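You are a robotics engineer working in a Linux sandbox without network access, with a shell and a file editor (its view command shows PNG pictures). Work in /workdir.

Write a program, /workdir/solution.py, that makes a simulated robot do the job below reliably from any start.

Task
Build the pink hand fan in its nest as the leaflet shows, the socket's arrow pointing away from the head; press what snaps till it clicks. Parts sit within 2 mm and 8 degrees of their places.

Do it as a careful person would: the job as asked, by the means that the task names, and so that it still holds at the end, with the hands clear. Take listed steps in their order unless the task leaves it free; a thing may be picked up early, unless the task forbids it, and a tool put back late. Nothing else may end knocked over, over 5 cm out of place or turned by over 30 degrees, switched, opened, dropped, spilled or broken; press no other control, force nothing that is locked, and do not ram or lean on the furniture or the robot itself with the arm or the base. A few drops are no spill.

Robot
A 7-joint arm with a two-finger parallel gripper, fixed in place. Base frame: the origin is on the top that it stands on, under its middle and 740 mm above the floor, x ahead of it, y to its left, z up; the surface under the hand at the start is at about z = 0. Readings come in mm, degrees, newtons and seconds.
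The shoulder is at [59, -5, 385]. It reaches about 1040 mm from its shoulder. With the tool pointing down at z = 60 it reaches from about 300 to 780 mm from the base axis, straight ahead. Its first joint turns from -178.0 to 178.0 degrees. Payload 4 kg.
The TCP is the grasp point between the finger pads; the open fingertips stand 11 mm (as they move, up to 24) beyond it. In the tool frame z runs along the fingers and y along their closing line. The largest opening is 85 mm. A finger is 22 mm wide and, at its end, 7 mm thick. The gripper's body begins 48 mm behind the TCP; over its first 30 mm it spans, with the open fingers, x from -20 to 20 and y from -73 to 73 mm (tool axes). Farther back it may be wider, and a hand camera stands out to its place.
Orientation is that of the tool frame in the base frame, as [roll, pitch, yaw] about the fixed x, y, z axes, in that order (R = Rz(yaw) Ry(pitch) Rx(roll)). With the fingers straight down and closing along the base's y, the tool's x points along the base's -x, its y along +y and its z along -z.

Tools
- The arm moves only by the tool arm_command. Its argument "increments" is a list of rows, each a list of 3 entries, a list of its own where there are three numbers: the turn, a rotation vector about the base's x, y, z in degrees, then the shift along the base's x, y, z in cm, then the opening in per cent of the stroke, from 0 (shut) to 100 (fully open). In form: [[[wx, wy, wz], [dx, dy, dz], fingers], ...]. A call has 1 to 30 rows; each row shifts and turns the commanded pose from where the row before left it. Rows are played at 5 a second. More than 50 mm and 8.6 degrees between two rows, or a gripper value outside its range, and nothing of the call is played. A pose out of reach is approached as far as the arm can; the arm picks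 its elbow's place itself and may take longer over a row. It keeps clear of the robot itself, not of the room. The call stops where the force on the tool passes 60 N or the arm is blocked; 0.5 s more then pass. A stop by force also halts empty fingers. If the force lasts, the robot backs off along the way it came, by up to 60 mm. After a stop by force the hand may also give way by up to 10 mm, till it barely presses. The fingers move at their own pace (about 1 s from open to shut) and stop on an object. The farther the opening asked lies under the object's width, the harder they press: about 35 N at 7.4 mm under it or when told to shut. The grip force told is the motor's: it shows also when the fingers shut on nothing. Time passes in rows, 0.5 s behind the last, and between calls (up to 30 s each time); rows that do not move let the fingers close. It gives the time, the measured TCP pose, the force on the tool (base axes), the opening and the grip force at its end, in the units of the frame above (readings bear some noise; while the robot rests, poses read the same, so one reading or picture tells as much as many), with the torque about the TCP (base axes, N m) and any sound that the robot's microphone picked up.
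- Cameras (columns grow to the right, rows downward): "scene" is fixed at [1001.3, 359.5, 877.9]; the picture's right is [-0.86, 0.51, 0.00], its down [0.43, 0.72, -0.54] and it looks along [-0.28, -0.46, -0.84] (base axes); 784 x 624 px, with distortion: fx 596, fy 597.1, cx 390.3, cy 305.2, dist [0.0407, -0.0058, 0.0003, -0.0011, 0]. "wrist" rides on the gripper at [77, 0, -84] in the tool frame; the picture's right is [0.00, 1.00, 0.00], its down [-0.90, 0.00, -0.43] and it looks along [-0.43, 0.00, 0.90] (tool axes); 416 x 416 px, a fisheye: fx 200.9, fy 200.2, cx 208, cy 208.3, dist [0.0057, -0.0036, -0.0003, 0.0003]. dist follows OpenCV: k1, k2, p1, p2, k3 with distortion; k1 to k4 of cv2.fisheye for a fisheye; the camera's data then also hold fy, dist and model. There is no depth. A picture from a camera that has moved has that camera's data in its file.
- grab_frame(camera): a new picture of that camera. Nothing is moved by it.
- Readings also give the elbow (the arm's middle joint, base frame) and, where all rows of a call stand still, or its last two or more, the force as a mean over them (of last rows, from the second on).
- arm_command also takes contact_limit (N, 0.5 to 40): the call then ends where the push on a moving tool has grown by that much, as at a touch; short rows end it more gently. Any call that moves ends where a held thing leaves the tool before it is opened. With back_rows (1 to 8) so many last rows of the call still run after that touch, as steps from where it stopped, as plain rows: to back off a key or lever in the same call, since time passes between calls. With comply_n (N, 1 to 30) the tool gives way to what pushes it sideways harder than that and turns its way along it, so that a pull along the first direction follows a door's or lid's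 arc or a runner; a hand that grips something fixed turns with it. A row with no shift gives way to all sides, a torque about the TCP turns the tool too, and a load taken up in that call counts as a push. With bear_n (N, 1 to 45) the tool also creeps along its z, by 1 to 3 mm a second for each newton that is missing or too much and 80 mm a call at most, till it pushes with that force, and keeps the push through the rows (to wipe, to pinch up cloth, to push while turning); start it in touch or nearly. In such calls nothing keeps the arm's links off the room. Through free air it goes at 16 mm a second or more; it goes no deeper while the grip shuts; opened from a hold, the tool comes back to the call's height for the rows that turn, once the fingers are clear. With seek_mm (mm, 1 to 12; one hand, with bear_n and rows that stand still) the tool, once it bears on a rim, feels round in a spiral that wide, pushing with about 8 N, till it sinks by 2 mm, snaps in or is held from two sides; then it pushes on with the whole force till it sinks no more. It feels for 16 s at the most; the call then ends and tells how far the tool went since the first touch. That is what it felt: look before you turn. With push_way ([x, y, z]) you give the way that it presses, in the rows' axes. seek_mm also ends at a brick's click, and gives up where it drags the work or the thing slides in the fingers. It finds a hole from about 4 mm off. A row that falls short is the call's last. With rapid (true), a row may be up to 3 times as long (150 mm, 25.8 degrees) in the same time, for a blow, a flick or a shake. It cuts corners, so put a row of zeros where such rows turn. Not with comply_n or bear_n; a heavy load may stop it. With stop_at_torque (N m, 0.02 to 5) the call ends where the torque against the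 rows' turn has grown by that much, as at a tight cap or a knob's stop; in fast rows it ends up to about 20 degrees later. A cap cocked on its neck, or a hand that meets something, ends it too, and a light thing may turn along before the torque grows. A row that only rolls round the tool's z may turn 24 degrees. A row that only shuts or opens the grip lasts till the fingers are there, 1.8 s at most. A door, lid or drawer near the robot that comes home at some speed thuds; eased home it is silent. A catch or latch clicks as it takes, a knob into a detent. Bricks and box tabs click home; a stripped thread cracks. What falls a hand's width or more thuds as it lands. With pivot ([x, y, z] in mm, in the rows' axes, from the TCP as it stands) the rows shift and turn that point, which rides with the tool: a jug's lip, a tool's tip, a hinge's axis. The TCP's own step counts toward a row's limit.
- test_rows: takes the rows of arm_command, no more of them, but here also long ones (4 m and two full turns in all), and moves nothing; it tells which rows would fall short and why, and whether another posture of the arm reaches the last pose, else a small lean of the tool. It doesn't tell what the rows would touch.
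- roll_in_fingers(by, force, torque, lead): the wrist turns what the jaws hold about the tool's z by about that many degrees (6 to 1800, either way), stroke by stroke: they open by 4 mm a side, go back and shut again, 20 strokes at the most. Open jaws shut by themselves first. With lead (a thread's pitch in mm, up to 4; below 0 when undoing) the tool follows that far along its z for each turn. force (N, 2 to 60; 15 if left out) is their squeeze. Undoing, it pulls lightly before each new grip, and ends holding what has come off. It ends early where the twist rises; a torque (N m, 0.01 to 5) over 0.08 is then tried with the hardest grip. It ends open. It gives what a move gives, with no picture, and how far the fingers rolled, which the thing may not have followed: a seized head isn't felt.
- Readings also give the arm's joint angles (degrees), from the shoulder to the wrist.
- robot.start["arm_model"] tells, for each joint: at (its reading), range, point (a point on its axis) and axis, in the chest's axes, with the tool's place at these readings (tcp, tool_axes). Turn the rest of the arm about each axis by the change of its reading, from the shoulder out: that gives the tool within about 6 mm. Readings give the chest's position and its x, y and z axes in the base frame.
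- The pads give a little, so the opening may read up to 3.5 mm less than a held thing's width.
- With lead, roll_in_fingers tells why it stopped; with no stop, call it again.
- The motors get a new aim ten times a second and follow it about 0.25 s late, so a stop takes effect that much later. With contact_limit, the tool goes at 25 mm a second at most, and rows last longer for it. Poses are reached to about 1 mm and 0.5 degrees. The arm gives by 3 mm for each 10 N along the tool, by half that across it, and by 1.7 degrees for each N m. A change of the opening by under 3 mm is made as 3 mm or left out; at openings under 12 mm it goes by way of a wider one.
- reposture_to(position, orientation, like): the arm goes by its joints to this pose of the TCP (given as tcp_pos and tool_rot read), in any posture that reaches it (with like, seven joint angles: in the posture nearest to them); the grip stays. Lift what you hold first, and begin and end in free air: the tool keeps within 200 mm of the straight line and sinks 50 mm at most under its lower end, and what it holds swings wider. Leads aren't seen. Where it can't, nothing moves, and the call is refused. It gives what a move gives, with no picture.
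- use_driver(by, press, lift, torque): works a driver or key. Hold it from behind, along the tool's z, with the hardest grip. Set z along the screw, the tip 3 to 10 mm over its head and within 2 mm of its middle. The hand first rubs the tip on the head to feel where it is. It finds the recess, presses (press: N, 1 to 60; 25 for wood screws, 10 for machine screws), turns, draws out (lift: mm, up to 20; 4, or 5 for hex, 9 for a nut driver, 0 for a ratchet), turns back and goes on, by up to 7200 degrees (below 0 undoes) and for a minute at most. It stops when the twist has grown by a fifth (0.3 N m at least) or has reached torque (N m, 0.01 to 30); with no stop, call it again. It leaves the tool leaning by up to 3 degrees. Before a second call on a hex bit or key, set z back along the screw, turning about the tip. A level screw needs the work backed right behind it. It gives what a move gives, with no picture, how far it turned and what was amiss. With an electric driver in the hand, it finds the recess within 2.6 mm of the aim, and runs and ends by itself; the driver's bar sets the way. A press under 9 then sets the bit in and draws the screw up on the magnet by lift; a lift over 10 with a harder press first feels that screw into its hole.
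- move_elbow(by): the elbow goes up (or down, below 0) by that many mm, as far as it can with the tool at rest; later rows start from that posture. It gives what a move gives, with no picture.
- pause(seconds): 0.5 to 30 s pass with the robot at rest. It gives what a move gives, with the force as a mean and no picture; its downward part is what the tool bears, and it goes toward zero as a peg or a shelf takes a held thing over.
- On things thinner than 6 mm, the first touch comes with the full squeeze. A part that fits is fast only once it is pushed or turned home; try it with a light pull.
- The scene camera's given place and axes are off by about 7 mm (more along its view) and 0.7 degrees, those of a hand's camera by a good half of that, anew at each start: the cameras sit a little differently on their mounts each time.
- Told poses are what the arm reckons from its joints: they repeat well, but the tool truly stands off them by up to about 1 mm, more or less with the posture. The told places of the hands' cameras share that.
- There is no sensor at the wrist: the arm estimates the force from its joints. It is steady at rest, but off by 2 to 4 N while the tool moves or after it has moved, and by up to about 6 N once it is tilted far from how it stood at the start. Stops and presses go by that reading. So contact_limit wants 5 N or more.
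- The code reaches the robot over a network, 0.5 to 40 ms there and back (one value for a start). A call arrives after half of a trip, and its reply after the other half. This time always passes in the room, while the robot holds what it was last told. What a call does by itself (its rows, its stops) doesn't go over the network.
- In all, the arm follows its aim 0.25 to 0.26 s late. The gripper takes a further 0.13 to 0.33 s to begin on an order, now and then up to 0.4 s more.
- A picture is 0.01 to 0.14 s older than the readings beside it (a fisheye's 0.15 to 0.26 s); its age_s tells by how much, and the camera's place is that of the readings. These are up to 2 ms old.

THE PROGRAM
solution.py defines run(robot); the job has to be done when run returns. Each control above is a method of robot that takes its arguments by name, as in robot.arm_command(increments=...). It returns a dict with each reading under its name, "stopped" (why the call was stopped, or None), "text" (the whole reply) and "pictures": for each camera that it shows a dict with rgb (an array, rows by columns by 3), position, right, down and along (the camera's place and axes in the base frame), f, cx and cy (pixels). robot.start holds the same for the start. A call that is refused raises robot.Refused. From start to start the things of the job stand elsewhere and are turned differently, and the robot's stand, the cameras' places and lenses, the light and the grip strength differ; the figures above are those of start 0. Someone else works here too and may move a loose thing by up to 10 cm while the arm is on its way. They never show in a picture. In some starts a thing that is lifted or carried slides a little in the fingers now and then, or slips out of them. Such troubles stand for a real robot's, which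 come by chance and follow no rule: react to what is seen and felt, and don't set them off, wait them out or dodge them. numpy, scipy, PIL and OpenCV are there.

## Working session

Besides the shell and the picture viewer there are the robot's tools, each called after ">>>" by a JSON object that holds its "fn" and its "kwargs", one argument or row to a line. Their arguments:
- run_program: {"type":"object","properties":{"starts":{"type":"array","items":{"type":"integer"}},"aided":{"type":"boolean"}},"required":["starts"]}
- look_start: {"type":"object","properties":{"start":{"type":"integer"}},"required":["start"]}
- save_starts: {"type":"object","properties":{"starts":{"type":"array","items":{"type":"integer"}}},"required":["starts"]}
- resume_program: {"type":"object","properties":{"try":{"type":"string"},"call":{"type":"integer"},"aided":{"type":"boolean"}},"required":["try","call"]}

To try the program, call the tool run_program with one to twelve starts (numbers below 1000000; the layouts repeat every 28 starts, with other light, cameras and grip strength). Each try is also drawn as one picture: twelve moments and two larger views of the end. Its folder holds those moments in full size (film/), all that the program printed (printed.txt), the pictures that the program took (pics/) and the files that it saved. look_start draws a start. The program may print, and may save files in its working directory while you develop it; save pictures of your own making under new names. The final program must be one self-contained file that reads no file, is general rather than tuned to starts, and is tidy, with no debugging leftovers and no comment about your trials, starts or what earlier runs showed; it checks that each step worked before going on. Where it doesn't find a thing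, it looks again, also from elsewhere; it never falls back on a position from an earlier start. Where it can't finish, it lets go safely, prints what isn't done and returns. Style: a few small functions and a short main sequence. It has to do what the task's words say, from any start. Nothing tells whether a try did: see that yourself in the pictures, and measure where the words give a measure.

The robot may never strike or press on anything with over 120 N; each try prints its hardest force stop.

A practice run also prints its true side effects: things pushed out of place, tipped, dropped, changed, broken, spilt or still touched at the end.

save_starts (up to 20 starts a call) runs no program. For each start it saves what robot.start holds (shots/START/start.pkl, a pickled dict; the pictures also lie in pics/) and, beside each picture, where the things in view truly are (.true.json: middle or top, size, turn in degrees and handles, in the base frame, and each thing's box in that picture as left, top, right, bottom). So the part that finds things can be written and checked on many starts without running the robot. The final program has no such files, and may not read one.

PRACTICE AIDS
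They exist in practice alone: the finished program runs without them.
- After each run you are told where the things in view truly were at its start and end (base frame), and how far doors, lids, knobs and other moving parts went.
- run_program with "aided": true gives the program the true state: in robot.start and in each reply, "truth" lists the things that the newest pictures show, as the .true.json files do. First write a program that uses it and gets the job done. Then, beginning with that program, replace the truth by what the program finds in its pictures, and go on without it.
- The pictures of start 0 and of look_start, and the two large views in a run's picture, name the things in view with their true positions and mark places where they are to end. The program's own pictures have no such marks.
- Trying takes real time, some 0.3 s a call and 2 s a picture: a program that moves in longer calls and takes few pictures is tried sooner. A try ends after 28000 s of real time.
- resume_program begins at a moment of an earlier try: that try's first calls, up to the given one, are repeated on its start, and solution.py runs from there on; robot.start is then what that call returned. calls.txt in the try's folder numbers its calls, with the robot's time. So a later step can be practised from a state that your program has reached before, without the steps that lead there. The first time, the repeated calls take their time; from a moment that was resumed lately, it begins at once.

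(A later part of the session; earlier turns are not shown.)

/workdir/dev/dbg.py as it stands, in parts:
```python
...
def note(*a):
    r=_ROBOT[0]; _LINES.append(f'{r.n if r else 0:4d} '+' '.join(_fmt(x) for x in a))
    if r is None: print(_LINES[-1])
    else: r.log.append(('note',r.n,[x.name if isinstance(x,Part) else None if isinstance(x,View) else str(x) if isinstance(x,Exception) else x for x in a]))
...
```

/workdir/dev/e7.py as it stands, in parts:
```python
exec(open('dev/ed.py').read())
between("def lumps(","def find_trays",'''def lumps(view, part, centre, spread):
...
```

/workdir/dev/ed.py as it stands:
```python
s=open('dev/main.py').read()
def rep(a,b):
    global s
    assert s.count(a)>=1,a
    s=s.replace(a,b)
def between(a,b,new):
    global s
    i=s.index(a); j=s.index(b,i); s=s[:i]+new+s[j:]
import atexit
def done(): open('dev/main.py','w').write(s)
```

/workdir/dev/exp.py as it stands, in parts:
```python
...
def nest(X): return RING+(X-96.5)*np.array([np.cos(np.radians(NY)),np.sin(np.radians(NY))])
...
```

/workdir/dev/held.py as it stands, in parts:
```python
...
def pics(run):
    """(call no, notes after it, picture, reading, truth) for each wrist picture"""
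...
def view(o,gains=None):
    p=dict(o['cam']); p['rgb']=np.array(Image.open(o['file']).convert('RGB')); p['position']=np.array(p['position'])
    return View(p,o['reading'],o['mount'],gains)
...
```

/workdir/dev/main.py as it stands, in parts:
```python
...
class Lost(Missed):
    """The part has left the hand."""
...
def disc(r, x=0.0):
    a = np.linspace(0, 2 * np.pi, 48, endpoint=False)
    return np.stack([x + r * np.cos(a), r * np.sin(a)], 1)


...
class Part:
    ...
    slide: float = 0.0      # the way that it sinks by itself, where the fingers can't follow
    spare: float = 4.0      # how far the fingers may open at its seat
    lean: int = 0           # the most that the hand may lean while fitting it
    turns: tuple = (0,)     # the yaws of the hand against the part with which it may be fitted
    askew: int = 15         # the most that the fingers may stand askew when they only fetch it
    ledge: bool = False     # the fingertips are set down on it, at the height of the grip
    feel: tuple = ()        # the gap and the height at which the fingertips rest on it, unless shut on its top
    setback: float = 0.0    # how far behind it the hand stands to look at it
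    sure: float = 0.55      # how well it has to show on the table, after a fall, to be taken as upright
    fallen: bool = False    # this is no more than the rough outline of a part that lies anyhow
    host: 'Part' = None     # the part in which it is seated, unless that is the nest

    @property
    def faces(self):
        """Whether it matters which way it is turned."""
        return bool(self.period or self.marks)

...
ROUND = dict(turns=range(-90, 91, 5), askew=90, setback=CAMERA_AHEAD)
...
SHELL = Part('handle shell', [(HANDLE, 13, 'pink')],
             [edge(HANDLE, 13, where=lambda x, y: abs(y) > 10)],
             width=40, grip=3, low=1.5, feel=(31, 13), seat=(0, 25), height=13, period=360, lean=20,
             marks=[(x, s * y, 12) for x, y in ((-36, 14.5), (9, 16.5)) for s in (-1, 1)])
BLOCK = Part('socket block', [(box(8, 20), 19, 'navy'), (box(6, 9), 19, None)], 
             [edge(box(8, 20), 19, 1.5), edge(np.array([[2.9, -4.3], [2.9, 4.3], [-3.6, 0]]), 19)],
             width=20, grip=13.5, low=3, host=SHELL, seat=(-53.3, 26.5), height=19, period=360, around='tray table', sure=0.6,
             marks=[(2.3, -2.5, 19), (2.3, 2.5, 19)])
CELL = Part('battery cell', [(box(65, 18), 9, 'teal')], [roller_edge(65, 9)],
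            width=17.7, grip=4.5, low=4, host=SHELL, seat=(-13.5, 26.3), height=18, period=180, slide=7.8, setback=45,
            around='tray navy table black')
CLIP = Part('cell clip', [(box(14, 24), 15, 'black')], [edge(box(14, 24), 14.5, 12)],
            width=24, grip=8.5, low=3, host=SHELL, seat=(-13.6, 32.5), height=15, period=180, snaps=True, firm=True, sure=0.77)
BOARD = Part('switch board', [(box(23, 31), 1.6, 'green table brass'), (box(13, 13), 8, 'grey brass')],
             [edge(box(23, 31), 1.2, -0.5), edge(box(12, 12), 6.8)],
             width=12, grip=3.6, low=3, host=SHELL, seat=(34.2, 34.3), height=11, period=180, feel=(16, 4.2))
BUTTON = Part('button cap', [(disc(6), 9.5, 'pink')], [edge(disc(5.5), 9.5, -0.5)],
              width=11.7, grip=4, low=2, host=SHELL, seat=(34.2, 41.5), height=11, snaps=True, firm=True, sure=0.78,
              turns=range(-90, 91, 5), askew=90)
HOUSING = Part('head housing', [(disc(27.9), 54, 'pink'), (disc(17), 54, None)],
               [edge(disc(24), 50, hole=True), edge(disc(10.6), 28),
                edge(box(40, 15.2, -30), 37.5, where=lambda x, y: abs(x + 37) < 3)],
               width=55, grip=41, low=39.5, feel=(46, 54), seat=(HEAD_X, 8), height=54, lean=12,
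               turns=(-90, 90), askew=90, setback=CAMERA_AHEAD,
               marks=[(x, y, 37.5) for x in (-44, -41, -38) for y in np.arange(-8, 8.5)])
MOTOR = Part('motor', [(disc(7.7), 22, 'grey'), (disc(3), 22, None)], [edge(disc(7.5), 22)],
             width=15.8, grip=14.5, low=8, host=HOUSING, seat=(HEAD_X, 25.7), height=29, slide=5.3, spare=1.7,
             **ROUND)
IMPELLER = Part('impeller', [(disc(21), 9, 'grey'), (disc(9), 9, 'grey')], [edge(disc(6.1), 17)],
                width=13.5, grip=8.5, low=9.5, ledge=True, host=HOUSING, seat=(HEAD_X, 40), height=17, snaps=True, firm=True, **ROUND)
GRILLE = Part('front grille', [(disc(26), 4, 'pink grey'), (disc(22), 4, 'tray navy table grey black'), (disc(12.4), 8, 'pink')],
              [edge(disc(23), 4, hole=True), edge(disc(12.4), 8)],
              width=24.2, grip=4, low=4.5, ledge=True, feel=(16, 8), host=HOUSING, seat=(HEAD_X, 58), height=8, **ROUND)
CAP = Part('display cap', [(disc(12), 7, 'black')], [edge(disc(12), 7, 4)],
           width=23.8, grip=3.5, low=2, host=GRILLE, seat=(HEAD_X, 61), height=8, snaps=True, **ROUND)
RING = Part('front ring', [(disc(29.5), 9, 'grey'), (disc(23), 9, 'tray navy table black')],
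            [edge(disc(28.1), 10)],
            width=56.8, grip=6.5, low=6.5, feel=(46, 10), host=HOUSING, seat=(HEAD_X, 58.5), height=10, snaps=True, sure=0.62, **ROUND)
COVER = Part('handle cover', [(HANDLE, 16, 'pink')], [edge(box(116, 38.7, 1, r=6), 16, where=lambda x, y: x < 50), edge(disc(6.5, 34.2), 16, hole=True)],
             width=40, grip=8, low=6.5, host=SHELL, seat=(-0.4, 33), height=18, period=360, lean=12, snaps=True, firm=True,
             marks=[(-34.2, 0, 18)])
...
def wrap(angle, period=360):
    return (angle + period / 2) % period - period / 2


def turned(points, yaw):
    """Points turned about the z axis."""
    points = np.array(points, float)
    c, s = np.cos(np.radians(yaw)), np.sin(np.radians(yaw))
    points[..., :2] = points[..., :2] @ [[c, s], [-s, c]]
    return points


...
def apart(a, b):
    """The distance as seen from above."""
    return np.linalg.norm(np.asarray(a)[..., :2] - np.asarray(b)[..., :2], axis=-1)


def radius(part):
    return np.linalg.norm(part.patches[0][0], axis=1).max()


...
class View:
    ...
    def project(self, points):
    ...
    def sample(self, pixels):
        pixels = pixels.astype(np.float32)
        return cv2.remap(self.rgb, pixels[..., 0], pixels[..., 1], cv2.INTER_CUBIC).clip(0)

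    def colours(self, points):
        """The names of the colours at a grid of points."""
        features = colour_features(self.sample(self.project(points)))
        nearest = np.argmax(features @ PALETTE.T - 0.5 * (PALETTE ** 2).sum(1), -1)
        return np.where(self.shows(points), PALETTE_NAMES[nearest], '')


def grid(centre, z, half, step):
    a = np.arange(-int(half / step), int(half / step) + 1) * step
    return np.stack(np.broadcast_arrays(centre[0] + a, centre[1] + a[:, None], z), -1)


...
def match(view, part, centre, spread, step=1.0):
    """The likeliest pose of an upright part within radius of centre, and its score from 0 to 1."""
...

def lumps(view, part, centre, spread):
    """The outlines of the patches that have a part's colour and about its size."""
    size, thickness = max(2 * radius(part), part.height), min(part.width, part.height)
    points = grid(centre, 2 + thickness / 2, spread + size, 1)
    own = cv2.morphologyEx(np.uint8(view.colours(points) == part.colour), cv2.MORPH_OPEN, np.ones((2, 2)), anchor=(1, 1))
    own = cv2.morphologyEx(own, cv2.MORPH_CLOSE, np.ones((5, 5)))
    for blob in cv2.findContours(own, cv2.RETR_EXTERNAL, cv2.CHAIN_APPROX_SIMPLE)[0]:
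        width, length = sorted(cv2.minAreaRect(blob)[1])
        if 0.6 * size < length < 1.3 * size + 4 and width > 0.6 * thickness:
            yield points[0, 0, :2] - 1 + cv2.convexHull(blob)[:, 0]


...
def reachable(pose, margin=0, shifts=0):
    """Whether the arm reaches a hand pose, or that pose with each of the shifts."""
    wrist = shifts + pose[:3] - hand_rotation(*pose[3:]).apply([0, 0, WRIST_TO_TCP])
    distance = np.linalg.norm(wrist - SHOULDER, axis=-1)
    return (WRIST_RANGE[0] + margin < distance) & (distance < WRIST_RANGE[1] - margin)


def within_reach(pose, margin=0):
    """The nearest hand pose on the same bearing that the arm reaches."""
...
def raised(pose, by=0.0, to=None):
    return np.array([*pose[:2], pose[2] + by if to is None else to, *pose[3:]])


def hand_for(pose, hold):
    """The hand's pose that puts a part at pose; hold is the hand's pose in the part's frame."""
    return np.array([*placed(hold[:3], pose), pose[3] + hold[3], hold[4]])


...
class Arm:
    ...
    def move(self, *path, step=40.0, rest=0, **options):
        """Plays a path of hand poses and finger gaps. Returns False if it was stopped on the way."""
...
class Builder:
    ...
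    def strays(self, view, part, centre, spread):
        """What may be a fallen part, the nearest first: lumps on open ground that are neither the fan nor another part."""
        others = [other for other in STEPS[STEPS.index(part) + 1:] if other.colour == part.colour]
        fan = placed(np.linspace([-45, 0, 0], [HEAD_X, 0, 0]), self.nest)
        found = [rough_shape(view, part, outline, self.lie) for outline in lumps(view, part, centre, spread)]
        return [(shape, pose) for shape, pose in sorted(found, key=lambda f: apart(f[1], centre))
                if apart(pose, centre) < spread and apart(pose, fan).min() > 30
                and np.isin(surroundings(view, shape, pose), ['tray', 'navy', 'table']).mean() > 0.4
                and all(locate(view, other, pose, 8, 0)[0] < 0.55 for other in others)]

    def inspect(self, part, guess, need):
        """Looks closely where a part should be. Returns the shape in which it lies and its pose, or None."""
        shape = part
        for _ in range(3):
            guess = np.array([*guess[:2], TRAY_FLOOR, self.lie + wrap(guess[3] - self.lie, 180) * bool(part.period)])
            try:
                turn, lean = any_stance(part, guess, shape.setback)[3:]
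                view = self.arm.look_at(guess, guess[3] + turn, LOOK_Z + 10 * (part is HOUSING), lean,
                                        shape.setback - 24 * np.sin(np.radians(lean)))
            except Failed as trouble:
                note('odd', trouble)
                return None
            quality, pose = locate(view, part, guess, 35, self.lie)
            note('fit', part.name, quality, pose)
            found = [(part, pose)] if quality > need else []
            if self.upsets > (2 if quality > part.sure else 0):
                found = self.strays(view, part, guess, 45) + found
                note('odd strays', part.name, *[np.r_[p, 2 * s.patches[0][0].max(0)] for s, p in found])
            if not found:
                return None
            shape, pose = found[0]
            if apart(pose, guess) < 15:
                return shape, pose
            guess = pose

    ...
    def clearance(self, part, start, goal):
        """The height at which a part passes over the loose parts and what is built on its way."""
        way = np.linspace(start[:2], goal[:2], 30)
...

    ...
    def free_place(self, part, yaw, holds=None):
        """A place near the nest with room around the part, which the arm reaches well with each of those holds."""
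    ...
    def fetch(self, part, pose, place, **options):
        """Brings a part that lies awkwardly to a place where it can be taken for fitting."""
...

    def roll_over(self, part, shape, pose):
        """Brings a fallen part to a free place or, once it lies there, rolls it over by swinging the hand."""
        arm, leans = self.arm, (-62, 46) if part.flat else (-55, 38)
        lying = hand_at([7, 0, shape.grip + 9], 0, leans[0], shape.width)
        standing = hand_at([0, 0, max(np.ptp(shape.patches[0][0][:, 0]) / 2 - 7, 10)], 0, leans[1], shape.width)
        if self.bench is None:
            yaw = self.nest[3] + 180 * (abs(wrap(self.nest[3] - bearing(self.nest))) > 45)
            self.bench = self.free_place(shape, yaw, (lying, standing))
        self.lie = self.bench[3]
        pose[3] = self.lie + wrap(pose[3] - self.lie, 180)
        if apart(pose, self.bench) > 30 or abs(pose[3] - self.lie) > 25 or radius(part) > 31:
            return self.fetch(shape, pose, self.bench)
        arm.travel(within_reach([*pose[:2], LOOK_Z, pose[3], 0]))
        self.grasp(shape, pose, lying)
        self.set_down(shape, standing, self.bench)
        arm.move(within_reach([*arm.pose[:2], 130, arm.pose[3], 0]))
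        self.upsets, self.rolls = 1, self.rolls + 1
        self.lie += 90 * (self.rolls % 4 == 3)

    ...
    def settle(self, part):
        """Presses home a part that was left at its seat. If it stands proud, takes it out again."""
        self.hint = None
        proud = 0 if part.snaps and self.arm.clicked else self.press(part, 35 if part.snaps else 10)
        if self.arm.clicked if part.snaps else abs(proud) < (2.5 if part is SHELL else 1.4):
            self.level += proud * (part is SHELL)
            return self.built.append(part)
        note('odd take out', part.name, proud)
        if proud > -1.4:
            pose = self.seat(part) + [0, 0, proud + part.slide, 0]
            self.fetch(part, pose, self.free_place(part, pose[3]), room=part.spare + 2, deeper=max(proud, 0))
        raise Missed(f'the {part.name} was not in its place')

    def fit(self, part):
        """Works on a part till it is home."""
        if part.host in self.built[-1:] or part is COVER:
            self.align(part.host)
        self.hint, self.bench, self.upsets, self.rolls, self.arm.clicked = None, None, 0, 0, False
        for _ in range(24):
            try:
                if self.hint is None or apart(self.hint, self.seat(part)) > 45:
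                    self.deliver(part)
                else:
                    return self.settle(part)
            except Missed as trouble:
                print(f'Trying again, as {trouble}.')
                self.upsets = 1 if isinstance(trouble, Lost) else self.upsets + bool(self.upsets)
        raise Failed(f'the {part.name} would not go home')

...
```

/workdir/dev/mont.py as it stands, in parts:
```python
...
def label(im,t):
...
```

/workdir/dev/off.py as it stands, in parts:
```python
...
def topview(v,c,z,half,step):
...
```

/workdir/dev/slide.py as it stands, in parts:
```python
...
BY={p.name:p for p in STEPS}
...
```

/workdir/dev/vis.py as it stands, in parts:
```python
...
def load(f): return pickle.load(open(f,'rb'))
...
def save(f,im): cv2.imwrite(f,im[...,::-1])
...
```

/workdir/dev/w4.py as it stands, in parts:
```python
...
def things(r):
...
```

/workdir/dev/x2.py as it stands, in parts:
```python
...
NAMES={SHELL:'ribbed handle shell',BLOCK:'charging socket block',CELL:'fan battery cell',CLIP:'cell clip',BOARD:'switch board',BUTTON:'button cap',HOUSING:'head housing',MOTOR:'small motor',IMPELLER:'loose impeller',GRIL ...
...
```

View /workdir/v/a.png

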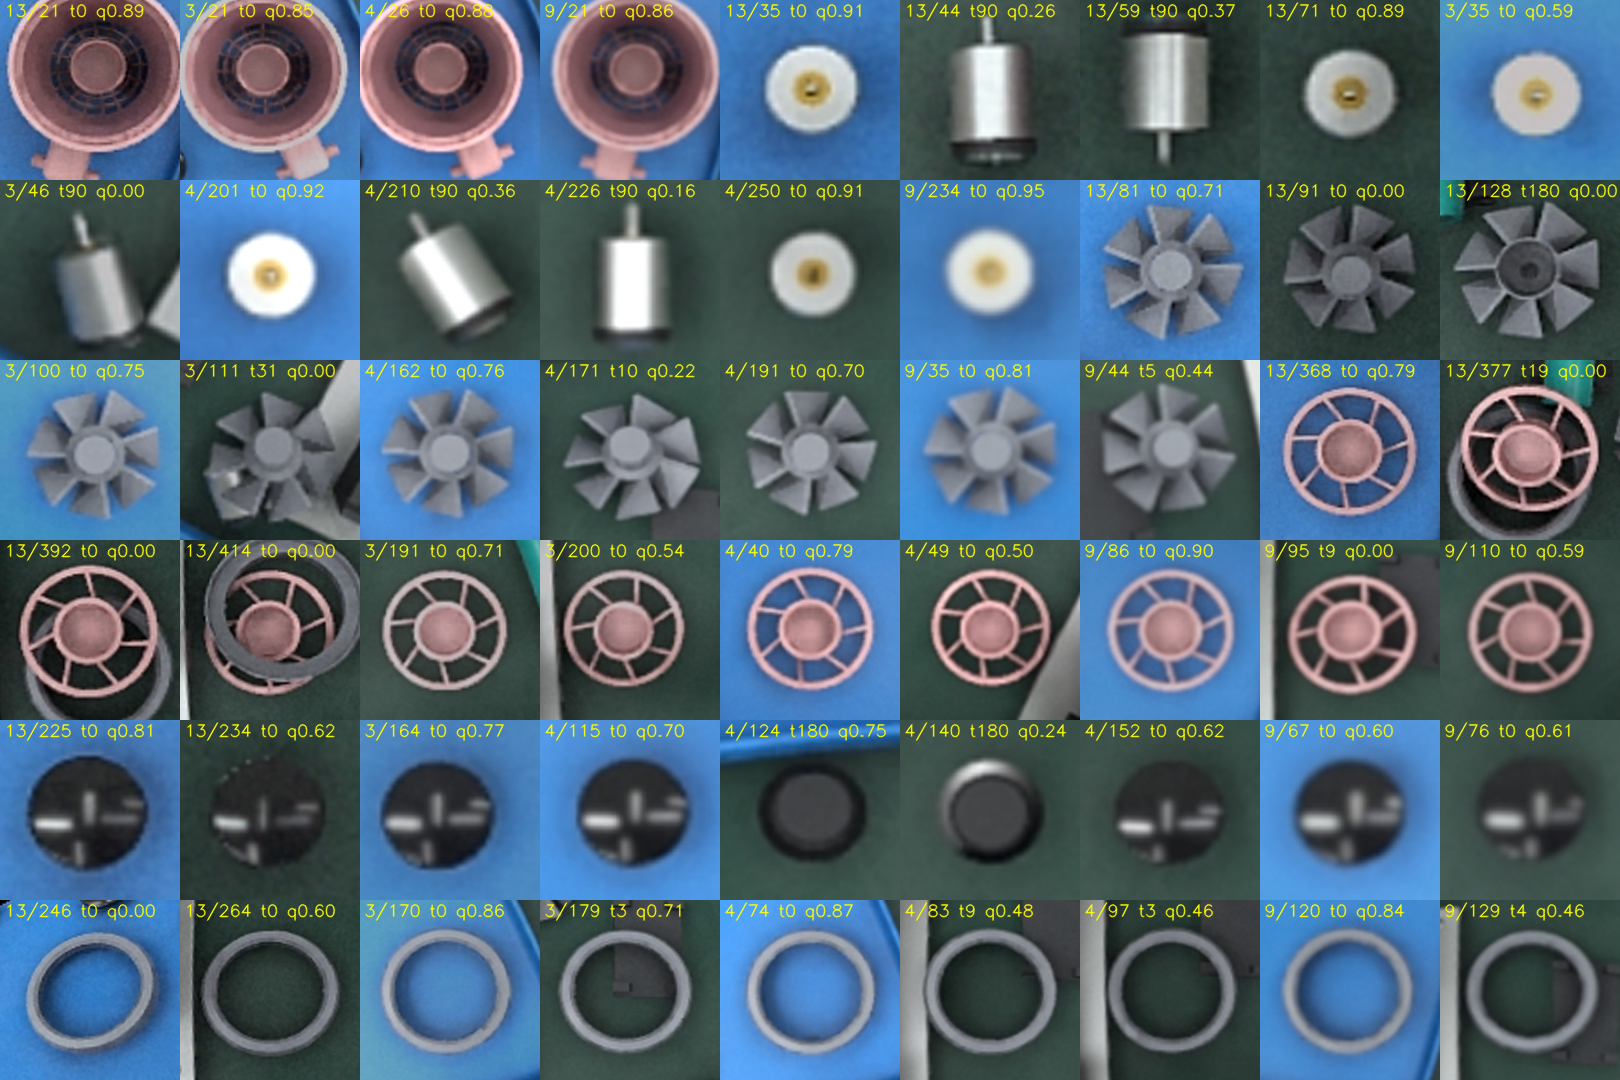

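```bash
cd /workdir && cat > /tmp/m.py <<'E'
exec(open('dev/ds.py').read())
ims=[]
for s,calls in ((13,(91,128,264,234,106)),(4,(49,191,97,124)),(9,(110,129,44)),(3,(46,200,35))):
    run=f'runs/038_start{s}'
    P=pics(run); g=view(P[0]).gains
    for o in P:
        if o['n'] in calls:
            n=[n for n in o['notes'] if n[0]=='fit'][0]; part=BY[n[1]]
            v=view(o,g); t=things(o)[NAMES[part]]; p=np.array([*t['centre'][:2],0,0.])
            m=match(v,part,p,10)
            ims.append(label(topview(v,p,part.patches[0][1]+0,40,0.4),f"{s}/{o['n']} m{m[0]:.2f} q{n[2]:.2f}"))
            G=v.sample(v.project(grid(p,9,15,1))); print(s,o['n'],part.name,np.round(np.median(G.reshape(-1,3),0)),np.round(np.median(v.sample(v.project(grid(p+[0,45,0,0],0,5,1))).reshape(-1,3),0)))
save('v/a.png',mgrid(ims,4))
L=load('runs/038_start9/log.pkl')
for l in L:
    if l[0]!='note' and l[0]!='grab_frame' and 172<=l[1]<=177: r=l[3]; print(l[1],l[0][:5],r['tcp_pos'],r['tool_rot'],np.round(r['joint angles']),r['finger_gap'],r['ft_force'],r['elbow'],len(l[2].get('increments',[])))
E
python /tmp/m.py
```

```text
13 91 impeller [80. 83. 89.] [45. 64. 58.]
13 106 impeller [88. 91. 97.] [41. 58. 53.]
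13 128 impeller [78. 82. 86.] [52. 71. 65.]
13 234 display cap [43. 55. 51.] [49. 67. 61.]
13 264 front ring [45. 60. 55.] [46. 66. 60.]
4 49 front grille [163. 119. 120.] [104. 105. 104.]
4 97 front ring [41. 56. 52.] [119. 122. 121.]
4 124 display cap [48. 66. 65.] [56. 83. 74.]
4 191 impeller [118. 122. 130.] [53. 71. 65.]
9 44 impeller [111. 115. 123.] [62. 79. 74.]
9 110 front grille [146. 113. 114.] [62. 81. 75.]
9 129 front ring [43. 59. 55.] [42. 55. 51.]
3 35 motor [ 70. 134. 193.] [ 41. 101. 163.]
3 46 motor [54. 69. 65.] [69. 90. 83.]
3 200 front grille [139. 110. 111.] [60. 79. 72.]
172 arm_c [411.0, 206.2, 84.5] [-179.8, 45.7, -44.8] [-13.  68. -31.  91.  -8.  55. -47.] 44.4 [2.0, 0.1, -0.6] [435.9, -92.8, 549.2] 18
173 arm_c [414.2, 205.0, 30.8] [-179.7, 45.6, -44.5] [-12.  74. -29.  88.  -7.  53. -44.] 44.4 [0.2, -2.4, 4.5] [453.9, -89.1, 505.0] 15
174 arm_c [413.0, 204.8, 31.0] [-179.8, 45.6, -44.5] [-12.  74. -29.  88.  -7.  53. -44.] 48.4 [1.0, -0.3, 0.5] [453.9, -89.1, 505.0] 2
175 arm_c [411.4, 205.4, 30.7] [-179.8, 45.6, -44.5] [ -9.  72. -25.  88. -13.  53. -40.] 48.4 [1.2, 1.2, -0.1] [454.1, -70.1, 514.1] 3
176 arm_c [411.1, 205.2, 130.3] [-179.8, -0.1, -44.7] [ 31.  38.   1. 114.  -2.  28. -73.] 48.4 [-1.1, 0.9, -0.7] [284.0, 128.2, 717.0] 7
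177 arm_c [344.8, 270.3, 89.8] [179.8, 0.1, -44.7] [ 45.  43.   2. 117.  -5.  20. -83.] 85.2 [0.4, 1.5, 0.4] [266.1, 197.2, 694.1] 8
```

View /workdir/v/a.png

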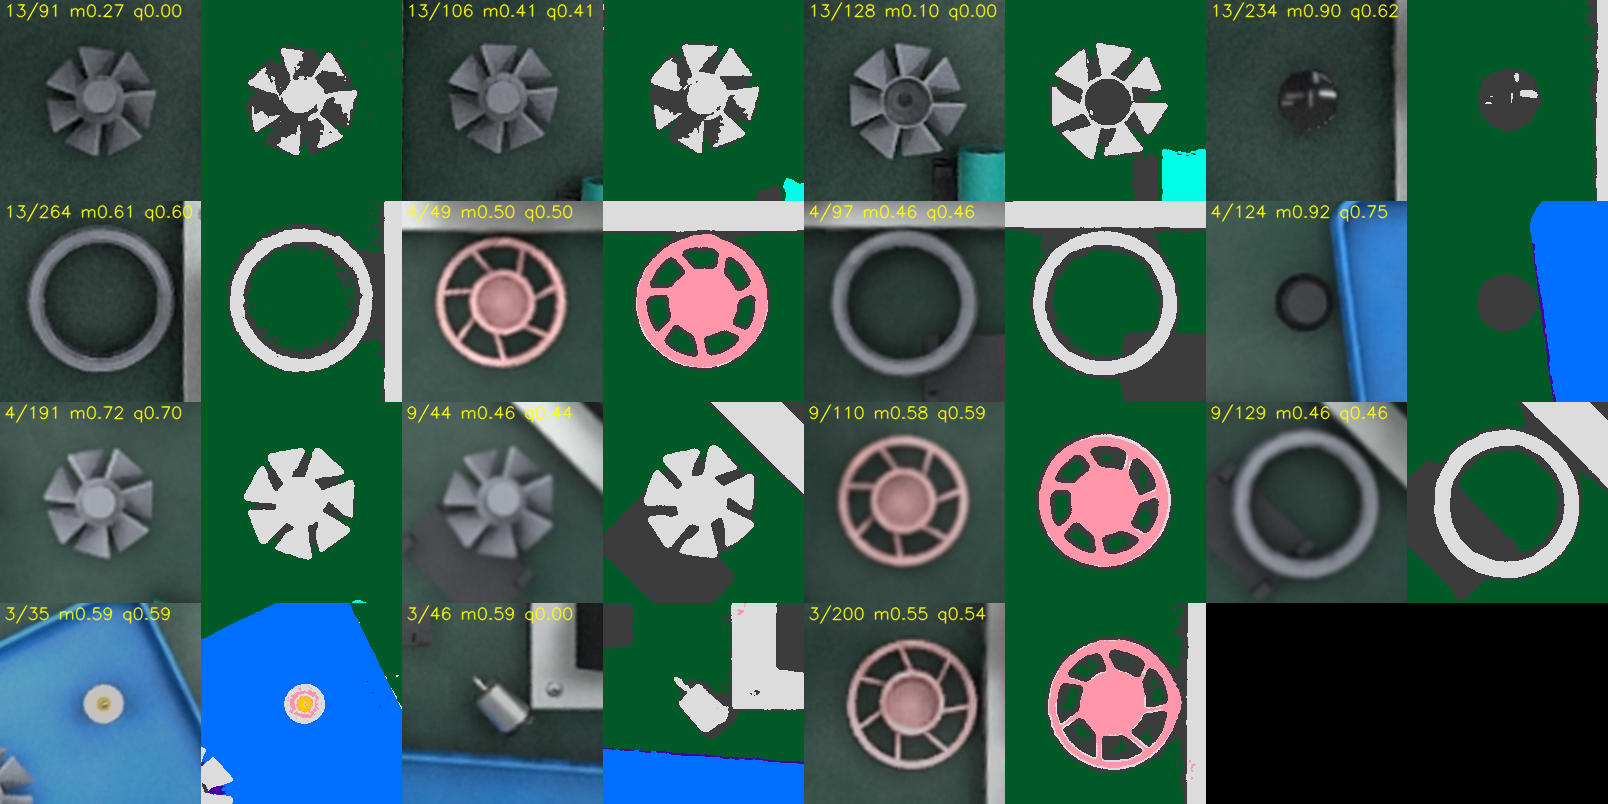

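```bash
cd /workdir && cat > dev/e8.py <<'E'
exec(open('dev/ed.py').read())
rep("[(disc(21), 9, 'grey'), (disc(9), 9, 'grey')]","[(disc(21), 9, 'grey black'), (disc(9), 9, 'grey')]")
rep("(disc(22), 4, 'tray navy table grey black'), ","(disc(22), 4, 'tray navy table grey black'), (disc(15), 4, None), ")
rep("[(disc(7.7), 22, 'grey'), (disc(3), 22, None)]","[(disc(7.7), 22, 'grey pink'), (disc(3), 22, None)]")
rep("snaps=True, sure=0.62, **ROUND","snaps=True, **ROUND")
rep("sure: float = 0.55 ","sure: float = 0.45 ")
between("def lumps(","    for blob in cv2.find",'''def lumps(view, part, centre, spread, nest):
    """The outlines of the patches that have a part's colour and about its size. The nest's plate is left out."""
    size, thickness = max(2 * radius(part), part.height), min(part.width, part.height)
    points = grid(centre, 2 + thickness / 2, spread + size, 1)
    names = view.colours(points)
    plate = np.all(abs(turned(points - nest[:3], -nest[3]) - [31.5, 0, 0]) < [113, 48, 99], -1) & (names == 'grey')
    own = cv2.morphologyEx(np.uint8((names == part.colour) & ~plate), cv2.MORPH_OPEN, np.ones((2, 2)), anchor=(1, 1))
    own = cv2.morphologyEx(own, cv2.MORPH_CLOSE, np.ones((2 * int(size / 10) + 1,) * 2))
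''')
rep("lumps(view, part, centre, spread)]","lumps(view, part, centre, spread, self.nest)]")
rep("(2 if quality > part.sure else 0)","(quality > part.sure)")
rep('''        pose[3] = self.lie + wrap(pose[3] - self.lie, 180)
        if apart(pose, self.bench) > 30 or abs(pose[3] - self.lie) > 25 or radius(part) > 31:
            return self.fetch(shape, pose, self.bench)
''','''        pose[3] = self.lie + wrap(pose[3] - self.lie, 180)
        if apart(pose, self.bench) > 35 or radius(part) > 31:
            self.upsets = 1
            return self.fetch(shape, pose, self.bench)
        if abs(pose[3] - self.lie) > 25:
            self.fetch(shape, pose, self.bench)
            pose = self.bench
''')
rep('''            self.fetch(part, pose, self.free_place(part, pose[3]), room=part.spare + 2, deeper=max(proud, 0))
''','''            place = self.free_place(part, pose[3]) if self.bench is None else np.array([*self.bench[:3], pose[3]])
            self.fetch(part, pose, place, room=part.spare + 2, deeper=max(proud, 0))
''')
rep('''        self.hint, self.bench, self.upsets, self.rolls, self.arm.clicked''','''        self.lie = self.nest[3] if self.upsets else self.lie
        self.hint, self.bench, self.upsets, self.rolls, self.arm.clicked''')
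done()
E
python dev/e8.py; cat > dev/x6.py <<'E'

_carry=Builder.carry; _DONE=set(); _RNG=[]
def _truth(b,part):
    NAMES={SHELL:'ribbed handle shell',BLOCK:'charging socket block',CELL:'fan battery cell',CLIP:'cell clip',BOARD:'switch board',BUTTON:'button cap',HOUSING:'head housing',MOTOR:'small motor',IMPELLER:'loose impeller',GRILLE:'front grille',CAP:'display cap',RING:'front ring',COVER:'handle cover'}
    for l in b.robot.log[::-1]:
        if l[0]!='note':
            t=l[3].get('truth') or []; t=t['things'] if isinstance(t,dict) else t
            for x in t:
                if x['name']==NAMES[part]: return x
def carry(b,part,hold,place):
    """lets go of each listed part once, on the first half of its way, from a tilted moving hand"""
    if not _RNG: _RNG.append(np.random.default_rng(int(abs(b.robot.start['tcp_pos'][0])*10)+_SEED))
    rng=_RNG[0]; arm=b.arm
    if part in _PARTS and part not in _DONE:
        _DONE.add(part)
        hand=hand_for(place,hold); top=b.clearance(part,arm.tip,hand)+hold[2]
        arm.move(raised(arm.pose,12),raised(arm.pose,to=top+10),step=15)
        a=arm.pose.copy(); f=rng.uniform(0.1,0.62)
        p=a.copy(); p[:2]+=f*(hand[:2]-a[:2]); p[4]=rng.choice([-1,1])*rng.uniform(20,38)
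        if not reachable(p): p[4]*=-1
        p=within_reach(p); q=p.copy(); q[:2]+=0.15*(hand[:2]-a[:2]); q[2]+=5; q=within_reach(q)
        arm.move(p); arm.move(part.width+5,rest=0) if 0 else None
        arm.move(part.width+6,q,step=12,rest=4); arm.move(raised(np.r_[q[:4],0],10)); arm.gap=0
        t=_truth(b,part); print('dropped',part.name,t and (np.round(turned(np.array(t['centre'])-b.nest[:3],-b.nest[3])).tolist(),t['tilt']))
        b.hint=np.array([*arm.tip,arm.pose[3]-hold[3]])
        raise Lost('x')
    return _carry(b,part,hold,place)
Builder.carry=carry
_find=Builder.find
def find(b,part):
    shape,pose=_find(b,part)
    if b.upsets:
        t=_truth(b,part); note('case',part.name,shape is part,t['tilt'],pose,t['centre'])
        print(f"{'U' if shape is part else 'L'}{t['tilt']}"+('!' if apart(pose,t['centre'])>12 else ''),end=' ')
    return shape,pose
Builder.find=find
_print=print
def print(*a,**k):
    if str(a[0]).startswith('Trying'):
        if a[0]!='Trying again, as x.': _print('<'+' '.join(a[0].split()[-3:])+'>',end=' ')
    elif a[0]=='dropped': _print('\n',*a[1:],end=': ')
    else: _print(*a,**k)
E
(cat dev/main.py dev/dbg.py dev/x6.py; echo "_SEED=0; _PARTS=STEPS") > solution.py; python -c "import ast;ast.parse(open('solution.py').read())"
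```

```text
(no output)
```

>>> {"fn": "run_program", "kwargs": {
  "starts": [0,2,7,10,11,16],
  "aided": true
}}

```text
start 0: the program ran to its end; ended at 1087 s after 530 calls; force stops 0; side effects: none; picture: runs/039_start0/film.png
truly, at the start (base frame, mm): ribbed handle shell middle [688.0, -318.0, 11.0], turned 93.0 degrees; charging socket block middle [693.0, -428.0, 14.0], turned 93.0 degrees; fan battery cell middle [514.0, -111.0, 9.0], turned 78.0 degrees; switch board middle [618.0, -277.0, 10.0], turned 93.0 degrees; head housing middle [778.0, 170.0, 31.0], turned 94.0 degrees; small motor middle [787.0, 266.0, 19.0], turned 94.0 degrees; front grille middle [649.0, 149.0, 8.0], turned 94.0 degrees; cell clip middle [621.0, -347.0, 11.0], turned 93.0 degrees; button cap middle [624.0, -416.0, 10.0], turned 93.0 degrees; loose impeller middle [723.0, 248.0, 12.0], turned 94.0 degrees; display cap middle [714.0, 156.0, 8.0], turned 94.0 degrees; front ring middle [640.0, 239.0, 9.0], turned 94.0 degrees; handle cover middle [556.0, -349.0, 13.0], turned 93.0 degrees; hand fan leaflet middle [341.0, -136.0, 133.0], turned 89.0 degrees; handle parts tray middle [624.0, -346.0, 7.0], turned 93.0 degrees
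truly, at the end (base frame, mm): ribbed handle shell middle [665.0, -113.0, 32.0], turned 90.0 degrees; charging socket block middle [665.0, -167.0, 37.0], turned 90.0 degrees; fan battery cell middle [664.0, -126.0, 36.0], turned -90.0 degrees; switch board middle [618.0, -277.0, 10.0], turned 93.0 degrees; head housing middle [778.0, 170.0, 31.0], turned 94.0 degrees; small motor middle [787.0, 266.0, 19.0], turned 94.0 degrees; front grille middle [649.0, 149.0, 8.0], turned 94.0 degrees; cell clip middle [558.0, -52.0, 12.0], turned 90.0 degrees; button cap middle [624.0, -416.0, 10.0], turned 93.0 degrees; loose impeller middle [723.0, 248.0, 12.0], turned 94.0 degrees; display cap middle [714.0, 156.0, 8.0], turned 94.0 degrees; front ring middle [640.0, 239.0, 9.0], turned 94.0 degrees; handle cover middle [556.0, -349.0, 13.0], turned 93.0 degrees; hand fan leaflet middle [341.0, -136.0, 133.0], turned 89.0 degrees; handle parts tray middle [624.0, -346.0, 7.0], turned 93.0 degrees; head parts tray middle [711.0, 198.0, 7.0], turned 94.0 degrees

 handle shell ([-141.0, -22.0, 17.0], 6): L6 U0 
 socket block ([-211.0, 20.0, 8.0], 90): U90 <not be gripped.> L90 L90 L90 L90 L90 U0 
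 battery cell ([-50.0, 59.0, 9.0], 146): U146 <not be gripped.> L146 U146 
 cell clip ([-78.0, 52.0, 7.0], 90): L90 <not be gripped.> L90 L90 U90 <not be gripped.> L90 L0 U90 <not be gripped.> L90 L90 L90 L90 U90 <not be gripped.> L90 L0 U90 <not be gripped.> L90 L90 L90 L90 L90 L90 L90 L90 Not done, as the cell clip would not go home. Still to fit: cell clip, switch board, button cap, head housing, motor, impeller, front grille, display cap, front ring, handle cover

start 2: the program ran to its end; ended at 1029 s after 529 calls; force stops 0; side effects: none; picture: runs/039_start2/film.png
truly, at the start (base frame, mm): ribbed handle shell middle [700.0, -273.0, 11.0], turned 89.0 degrees; charging socket block middle [697.0, -383.0, 14.0], turned 89.0 degrees; fan battery cell middle [459.0, -76.0, 9.0], turned 76.0 degrees; switch board middle [633.0, -226.0, 10.0], turned 89.0 degrees; head housing middle [695.0, 241.0, 31.0], turned 102.0 degrees; small motor middle [691.0, 336.0, 19.0], turned 102.0 degrees; front grille middle [570.0, 202.0, 8.0], turned 102.0 degrees; cell clip middle [631.0, -296.0, 11.0], turned 89.0 degrees; button cap middle [630.0, -366.0, 10.0], turned 89.0 degrees; loose impeller middle [630.0, 311.0, 12.0], turned 102.0 degrees; display cap middle [634.0, 217.0, 8.0], turned 102.0 degrees; front ring middle [549.0, 290.0, 9.0], turned 102.0 degrees; handle cover middle [566.0, -294.0, 13.0], turned 89.0 degrees; hand fan leaflet middle [304.0, -78.0, 133.0], turned 85.0 degrees
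truly, at the end (base frame, mm): ribbed handle shell middle [614.0, -63.0, 32.0], turned 90.0 degrees; charging socket block middle [614.0, -117.0, 37.0], turned 90.0 degrees; fan battery cell middle [614.0, -77.0, 36.0], turned -90.0 degrees; switch board middle [605.0, -198.0, 10.0], turned 97.0 degrees; head housing middle [695.0, 241.0, 31.0], turned 102.0 degrees; small motor middle [691.0, 336.0, 19.0], turned 102.0 degrees; front grille middle [570.0, 202.0, 8.0], turned 102.0 degrees; cell clip middle [614.0, -77.0, 40.0], turned 90.0 degrees; button cap middle [629.0, -366.0, 10.0], turned 89.0 degrees; loose impeller middle [630.0, 311.0, 12.0], turned 102.0 degrees; display cap middle [634.0, 217.0, 8.0], turned 102.0 degrees; front ring middle [549.0, 290.0, 9.0], turned 102.0 degrees; handle cover middle [567.0, -296.0, 13.0], turned 97.0 degrees; handle parts tray middle [634.0, -296.0, 7.0], turned 89.0 degrees; hand fan leaflet middle [304.0, -78.0, 133.0], turned 85.0 degrees

 handle shell ([-142.0, -24.0, 17.0], 6): L6 U0 
 socket block ([-287.0, -74.0, 8.0], 90): L90 L90 U0 
 battery cell ([-40.0, 65.0, 9.0], 118): U118 <not be gripped.> L118 U124 
 cell clip ([-155.0, -60.0, 11.0], 0): L0 L0 U90 <not be gripped.> L90 L90 L90 L90 L90 L90 L90 L90 L90 L90 L90 L90 U90 <not be gripped.> L90 U0 <not be gripped.> <not be gripped.> <not be gripped.> <not be gripped.> <not be gripped.> <not be gripped.> <not be gripped.> <not be gripped.> <not be gripped.> <not be gripped.> <not be gripped.> <not be gripped.> <not be gripped.> <not be gripped.> <not be gripped.> <not be gripped.> <not be gripped.> <not be gripped.> <not be gripped.> <not be gripped.> <not be gripped.> <not be gripped.> <not be gripped.> 
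 switch board ([-135.0, 9.0, 10.0], 0): Not done, as the switch board would not go home. Still to fit: switch board, button cap, head housing, motor, impeller, front grille, display cap, front ring, handle cover

start 7: the program ran to its end; ended at 764 s after 371 calls; force stops 0; side effects: none; picture: runs/039_start7/film.png
truly, at the start (base frame, mm): ribbed handle shell middle [684.0, -225.0, 11.0], turned 87.0 degrees; charging socket block middle [678.0, -335.0, 14.0], turned 87.0 degrees; fan battery cell middle [530.0, 88.0, 9.0], turned 58.0 degrees; switch board middle [618.0, -177.0, 10.0], turned 87.0 degrees; head housing middle [651.0, 249.0, 31.0], turned 85.0 degrees; small motor middle [675.0, 342.0, 19.0], turned 85.0 degrees; front grille middle [520.0, 249.0, 8.0], turned 85.0 degrees; cell clip middle [615.0, -247.0, 11.0], turned 87.0 degrees; button cap middle [611.0, -316.0, 10.0], turned 87.0 degrees; loose impeller middle [609.0, 335.0, 12.0], turned 85.0 degrees; display cap middle [585.0, 244.0, 8.0], turned 85.0 degrees; front ring middle [526.0, 338.0, 9.0], turned 85.0 degrees; handle cover middle [550.0, -243.0, 13.0], turned 87.0 degrees; hand fan leaflet middle [355.0, -91.0, 133.0], turned 96.0 degrees; handle parts tray middle [618.0, -247.0, 7.0], turned 87.0 degrees
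truly, at the end (base frame, mm): ribbed handle shell middle [665.0, -13.0, 32.0], turned 90.0 degrees; charging socket block middle [665.0, -67.0, 37.0], turned 89.0 degrees; fan battery cell middle [664.0, -27.0, 36.0], turned 90.0 degrees; switch board middle [648.0, -92.0, 14.0], turned 178.0 degrees; head housing middle [651.0, 249.0, 31.0], turned 85.0 degrees; small motor middle [675.0, 342.0, 19.0], turned 85.0 degrees; front grille middle [520.0, 249.0, 8.0], turned 85.0 degrees; cell clip middle [665.0, -27.0, 40.0], turned -90.0 degrees; button cap middle [612.0, -316.0, 10.0], turned 87.0 degrees; loose impeller middle [609.0, 335.0, 12.0], turned 85.0 degrees; display cap middle [585.0, 244.0, 8.0], turned 85.0 degrees; front ring middle [526.0, 338.0, 9.0], turned 85.0 degrees; handle cover middle [552.0, -243.0, 13.0], turned 87.0 degrees; handle parts tray middle [619.0, -247.0, 7.0], turned 87.0 degrees; hand fan leaflet middle [355.0, -91.0, 133.0], turned 96.0 degrees

 handle shell ([-116.0, -17.0, 26.0], 15): L15 U0 
 socket block ([-279.0, -11.0, 8.0], 90): L90 L90 U0 
 battery cell ([45.0, 77.0, 9.0], 75): U75 
 cell clip ([-141.0, 15.0, 11.0], 180): L180 L180 <on its way.> L180 L90 L0 L90 L177 L90 L0 <on its way.> L180 L90 L0 L90 L180 L90 U0 
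 switch board ([-78.0, 16.0, 14.0], 102): Not done, as the switch board was not found. Still to fit: switch board, button cap, head housing, motor, impeller, front grille, display cap, front ring, handle cover

start 10: the program ran to its end; ended at 1805 s after 907 calls; force stops 0; side effects: none; picture: runs/039_start10/film.png
truly, at the start (base frame, mm): ribbed handle shell middle [633.0, -228.0, 11.0], turned 89.0 degrees; charging socket block middle [630.0, -338.0, 14.0], turned 89.0 degrees; fan battery cell middle [465.0, -28.0, 9.0], turned 83.0 degrees; switch board middle [566.0, -182.0, 10.0], turned 89.0 degrees; head housing middle [684.0, 220.0, 31.0], turned 76.0 degrees; small motor middle [721.0, 308.0, 19.0], turned 76.0 degrees; front grille middle [555.0, 239.0, 8.0], turned 76.0 degrees; cell clip middle [564.0, -252.0, 11.0], turned 89.0 degrees; button cap middle [563.0, -322.0, 10.0], turned 89.0 degrees; loose impeller middle [655.0, 311.0, 12.0], turned 76.0 degrees; display cap middle [618.0, 225.0, 8.0], turned 76.0 degrees; front ring middle [574.0, 327.0, 9.0], turned 76.0 degrees; handle cover middle [499.0, -250.0, 13.0], turned 89.0 degrees; hand fan leaflet middle [304.0, 24.0, 133.0], turned 84.0 degrees; head parts tray middle [629.0, 267.0, 7.0], turned 76.0 degrees; handle parts tray middle [567.0, -252.0, 7.0], turned 89.0 degrees
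truly, at the end (base frame, mm): ribbed handle shell middle [615.0, -13.0, 32.0], turned 90.0 degrees; head housing middle [615.0, 73.0, 35.0], turned 89.0 degrees; front grille middle [615.0, 83.0, 62.0], turned 97.0 degrees; button cap middle [615.0, 21.0, 47.0], turned 97.0 degrees; loose impeller middle [615.0, 83.0, 49.0], turned 86.0 degrees; display cap middle [615.0, 83.0, 65.0], turned -98.0 degrees; front ring middle [615.0, 83.0, 63.0], turned 74.0 degrees; handle cover middle [615.0, -13.0, 42.0], turned 90.0 degrees; handle parts tray middle [567.0, -252.0, 7.0], turned 89.0 degrees; hand fan leaflet middle [304.0, 24.0, 133.0], turned 84.0 degrees; head parts tray middle [629.0, 267.0, 7.0], turned 76.0 degrees

 handle shell ([-168.0, -2.0, 16.0], 5): U5 
 socket block ([-195.0, -12.0, 8.0], 90): L90 L90 L90 L180 U90 <in its place.> L90 U0 
 battery cell ([-28.0, 103.0, 12.0], 56): U56 
 cell clip ([-91.0, 25.0, 13.0], 90): L90 L90 U90 <not be gripped.> L90 L0 L90 L180 L90 U0 
 switch board ([-130.0, 38.0, 10.0], 0): U0 
 button cap ([-130.0, 37.0, 10.0], 90): L90 L90 L0 L90 L180 L90 L0 L90 L180 L90 L0 L90 L180 L90 U0 
 head housing ([171.0, -127.0, 31.0], 111): L111 L90 <not be gripped.> L90 L90 U0 
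 motor ([283.0, -104.0, 12.0], 90): L90 L90 U0 
 impeller ([204.0, -16.0, 12.0], 0): U0 
 front grille ([219.0, 39.0, 8.0], 0): U0 
 display cap ([357.0, -6.0, 8.0], 0): U0 <not be gripped.> L0 U0 
 front ring ([252.0, 23.0, 9.0], 0): U0 <not be gripped.> <not be gripped.> 
 handle cover ([-194.0, 88.0, 13.0], 0): U0 The fan is built.

start 11: the program ran to its end; ended at 873 s after 432 calls; force stops 0; side effects: none; picture: runs/039_start11/film.png
truly, at the start (base frame, mm): ribbed handle shell middle [718.0, -268.0, 11.0], turned 90.0 degrees; charging socket block middle [719.0, -378.0, 14.0], turned 90.0 degrees; fan battery cell middle [559.0, 22.0, 9.0], turned 114.0 degrees; switch board middle [650.0, -224.0, 10.0], turned 90.0 degrees; head housing middle [765.0, 208.0, 31.0], turned 112.0 degrees; small motor middle [743.0, 302.0, 19.0], turned 112.0 degrees; front grille middle [649.0, 148.0, 8.0], turned 112.0 degrees; cell clip middle [651.0, -294.0, 11.0], turned 90.0 degrees; button cap middle [651.0, -364.0, 10.0], turned 90.0 degrees; loose impeller middle [687.0, 265.0, 12.0], turned 112.0 degrees; display cap middle [708.0, 174.0, 8.0], turned 112.0 degrees; front ring middle [612.0, 230.0, 9.0], turned 112.0 degrees; handle cover middle [586.0, -294.0, 13.0], turned 90.0 degrees; handle parts tray middle [654.0, -294.0, 7.0], turned 90.0 degrees; hand fan leaflet middle [407.0, 41.0, 133.0], turned 88.0 degrees
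truly, at the end (base frame, mm): ribbed handle shell middle [715.0, -62.0, 32.0], turned 90.0 degrees; charging socket block middle [716.0, -116.0, 37.0], turned 90.0 degrees; fan battery cell middle [716.0, -76.0, 36.0], turned 90.0 degrees; switch board middle [650.0, -224.0, 10.0], turned 90.0 degrees; head housing middle [765.0, 208.0, 31.0], turned 112.0 degrees; small motor middle [743.0, 302.0, 19.0], turned 112.0 degrees; front grille middle [649.0, 148.0, 8.0], turned 112.0 degrees; cell clip middle [608.0, -6.0, 12.0], turned -89.0 degrees; button cap middle [651.0, -364.0, 10.0], turned 90.0 degrees; loose impeller middle [687.0, 265.0, 12.0], turned 112.0 degrees; display cap middle [708.0, 174.0, 8.0], turned 112.0 degrees; front ring middle [612.0, 230.0, 9.0], turned 112.0 degrees; handle cover middle [585.0, -294.0, 13.0], turned 90.0 degrees; hand fan leaflet middle [407.0, 41.0, 133.0], turned 88.0 degrees; head parts tray middle [692.0, 214.0, 7.0], turned 112.0 degrees; handle parts tray middle [654.0, -294.0, 7.0], turned 90.0 degrees

 handle shell ([-180.0, -6.0, 11.0], 0): U0 
 socket block ([-201.0, -25.0, 14.0], 0): U0 U0 
 battery cell ([57.0, 79.0, 9.0], 19): U19 
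 cell clip ([-267.0, 79.0, 11.0], 180): L180 L180 U90 <not be gripped.> L90 L90 L90 L90 U90 <not be gripped.> L90 L0 L90 L177 L90 U0 <on its way.> L90 L90 L90 U90 <not be gripped.> L90 L0 U90 <not be gripped.> L90 L90 Not done, as the cell clip would not go home. Still to fit: cell clip, switch board, button cap, head housing, motor, impeller, front grille, display cap, front ring, handle cover

start 16: the program ran to its end; ended at 1342 s after 801 calls; force stops 0; side effects: none; picture: runs/039_start16/film.png
truly, at the start (base frame, mm): ribbed handle shell middle [680.0, -223.0, 11.0], turned 90.0 degrees; charging socket block middle [680.0, -333.0, 14.0], turned 90.0 degrees; fan battery cell middle [585.0, 76.0, 9.0], turned 94.0 degrees; switch board middle [612.0, -178.0, 10.0], turned 90.0 degrees; head housing middle [775.0, 234.0, 31.0], turned 94.0 degrees; small motor middle [784.0, 329.0, 19.0], turned 94.0 degrees; front grille middle [646.0, 213.0, 8.0], turned 94.0 degrees; cell clip middle [612.0, -248.0, 11.0], turned 90.0 degrees; button cap middle [612.0, -318.0, 10.0], turned 90.0 degrees; loose impeller middle [720.0, 312.0, 12.0], turned 94.0 degrees; display cap middle [711.0, 219.0, 8.0], turned 94.0 degrees; front ring middle [637.0, 303.0, 9.0], turned 94.0 degrees; handle cover middle [547.0, -248.0, 13.0], turned 90.0 degrees; hand fan leaflet middle [371.0, 60.0, 133.0], turned 93.0 degrees; boxed wrist strap middle [334.0, 346.0, 14.0], turned 90.0 degrees; head parts tray middle [708.0, 262.0, 7.0], turned 94.0 degrees
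truly, at the end (base frame, mm): ribbed handle shell middle [666.0, -13.0, 32.0], turned 90.0 degrees; charging socket block middle [666.0, -67.0, 37.0], turned 91.0 degrees; fan battery cell middle [666.0, -26.0, 36.0], turned -90.0 degrees; switch board middle [612.0, -178.0, 10.0], turned 90.0 degrees; head housing middle [784.0, 236.0, 31.0], turned 98.0 degrees; small motor middle [784.0, 329.0, 19.0], turned 94.0 degrees; front grille middle [646.0, 213.0, 8.0], turned 94.0 degrees; cell clip middle [642.0, -223.0, 11.0], turned -79.0 degrees; button cap middle [612.0, -318.0, 10.0], turned 90.0 degrees; loose impeller middle [720.0, 312.0, 12.0], turned 94.0 degrees; display cap middle [712.0, 220.0, 8.0], turned 93.0 degrees; front ring middle [637.0, 303.0, 9.0], turned 94.0 degrees; handle cover middle [547.0, -248.0, 13.0], turned 90.0 degrees; head parts tray middle [708.0, 262.0, 7.0], turned 94.0 degrees; hand fan leaflet middle [371.0, 60.0, 133.0], turned 93.0 degrees; boxed wrist strap middle [334.0, 346.0, 14.0], turned 90.0 degrees

 handle shell ([-153.0, -9.0, 17.0], 6): U6 
 socket block ([-259.0, 4.0, 8.0], 90): L90 L90 L90 L90 L90 U0 
 battery cell ([137.0, 83.0, 9.0], 93): U93 
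 cell clip ([-208.0, 25.0, 11.0], 90): U90! <not be gripped.> U90! <not be gripped.> U90! <not be gripped.> U90! <not be gripped.> U90! <not be gripped.> U90! <not be gripped.> U90! <not be gripped.> U90! <not be gripped.> U90! <not be gripped.> U90! <not be gripped.> U90! <not be gripped.> U90! <not be gripped.> U90! <not be gripped.> U90! <not be gripped.> U90! <not be gripped.> U90! <not be gripped.> U90! <not be gripped.> U90! <not be gripped.> U90! <not be gripped.> U90! <not be gripped.> U90! <not be gripped.> U90! <not be gripped.> U90! <not be gripped.> Not done, as the cell clip would not go home. Still to fit: cell clip, switch board, button cap, head housing, motor, impeller, front grille, display cap, front ring, handle cover
```

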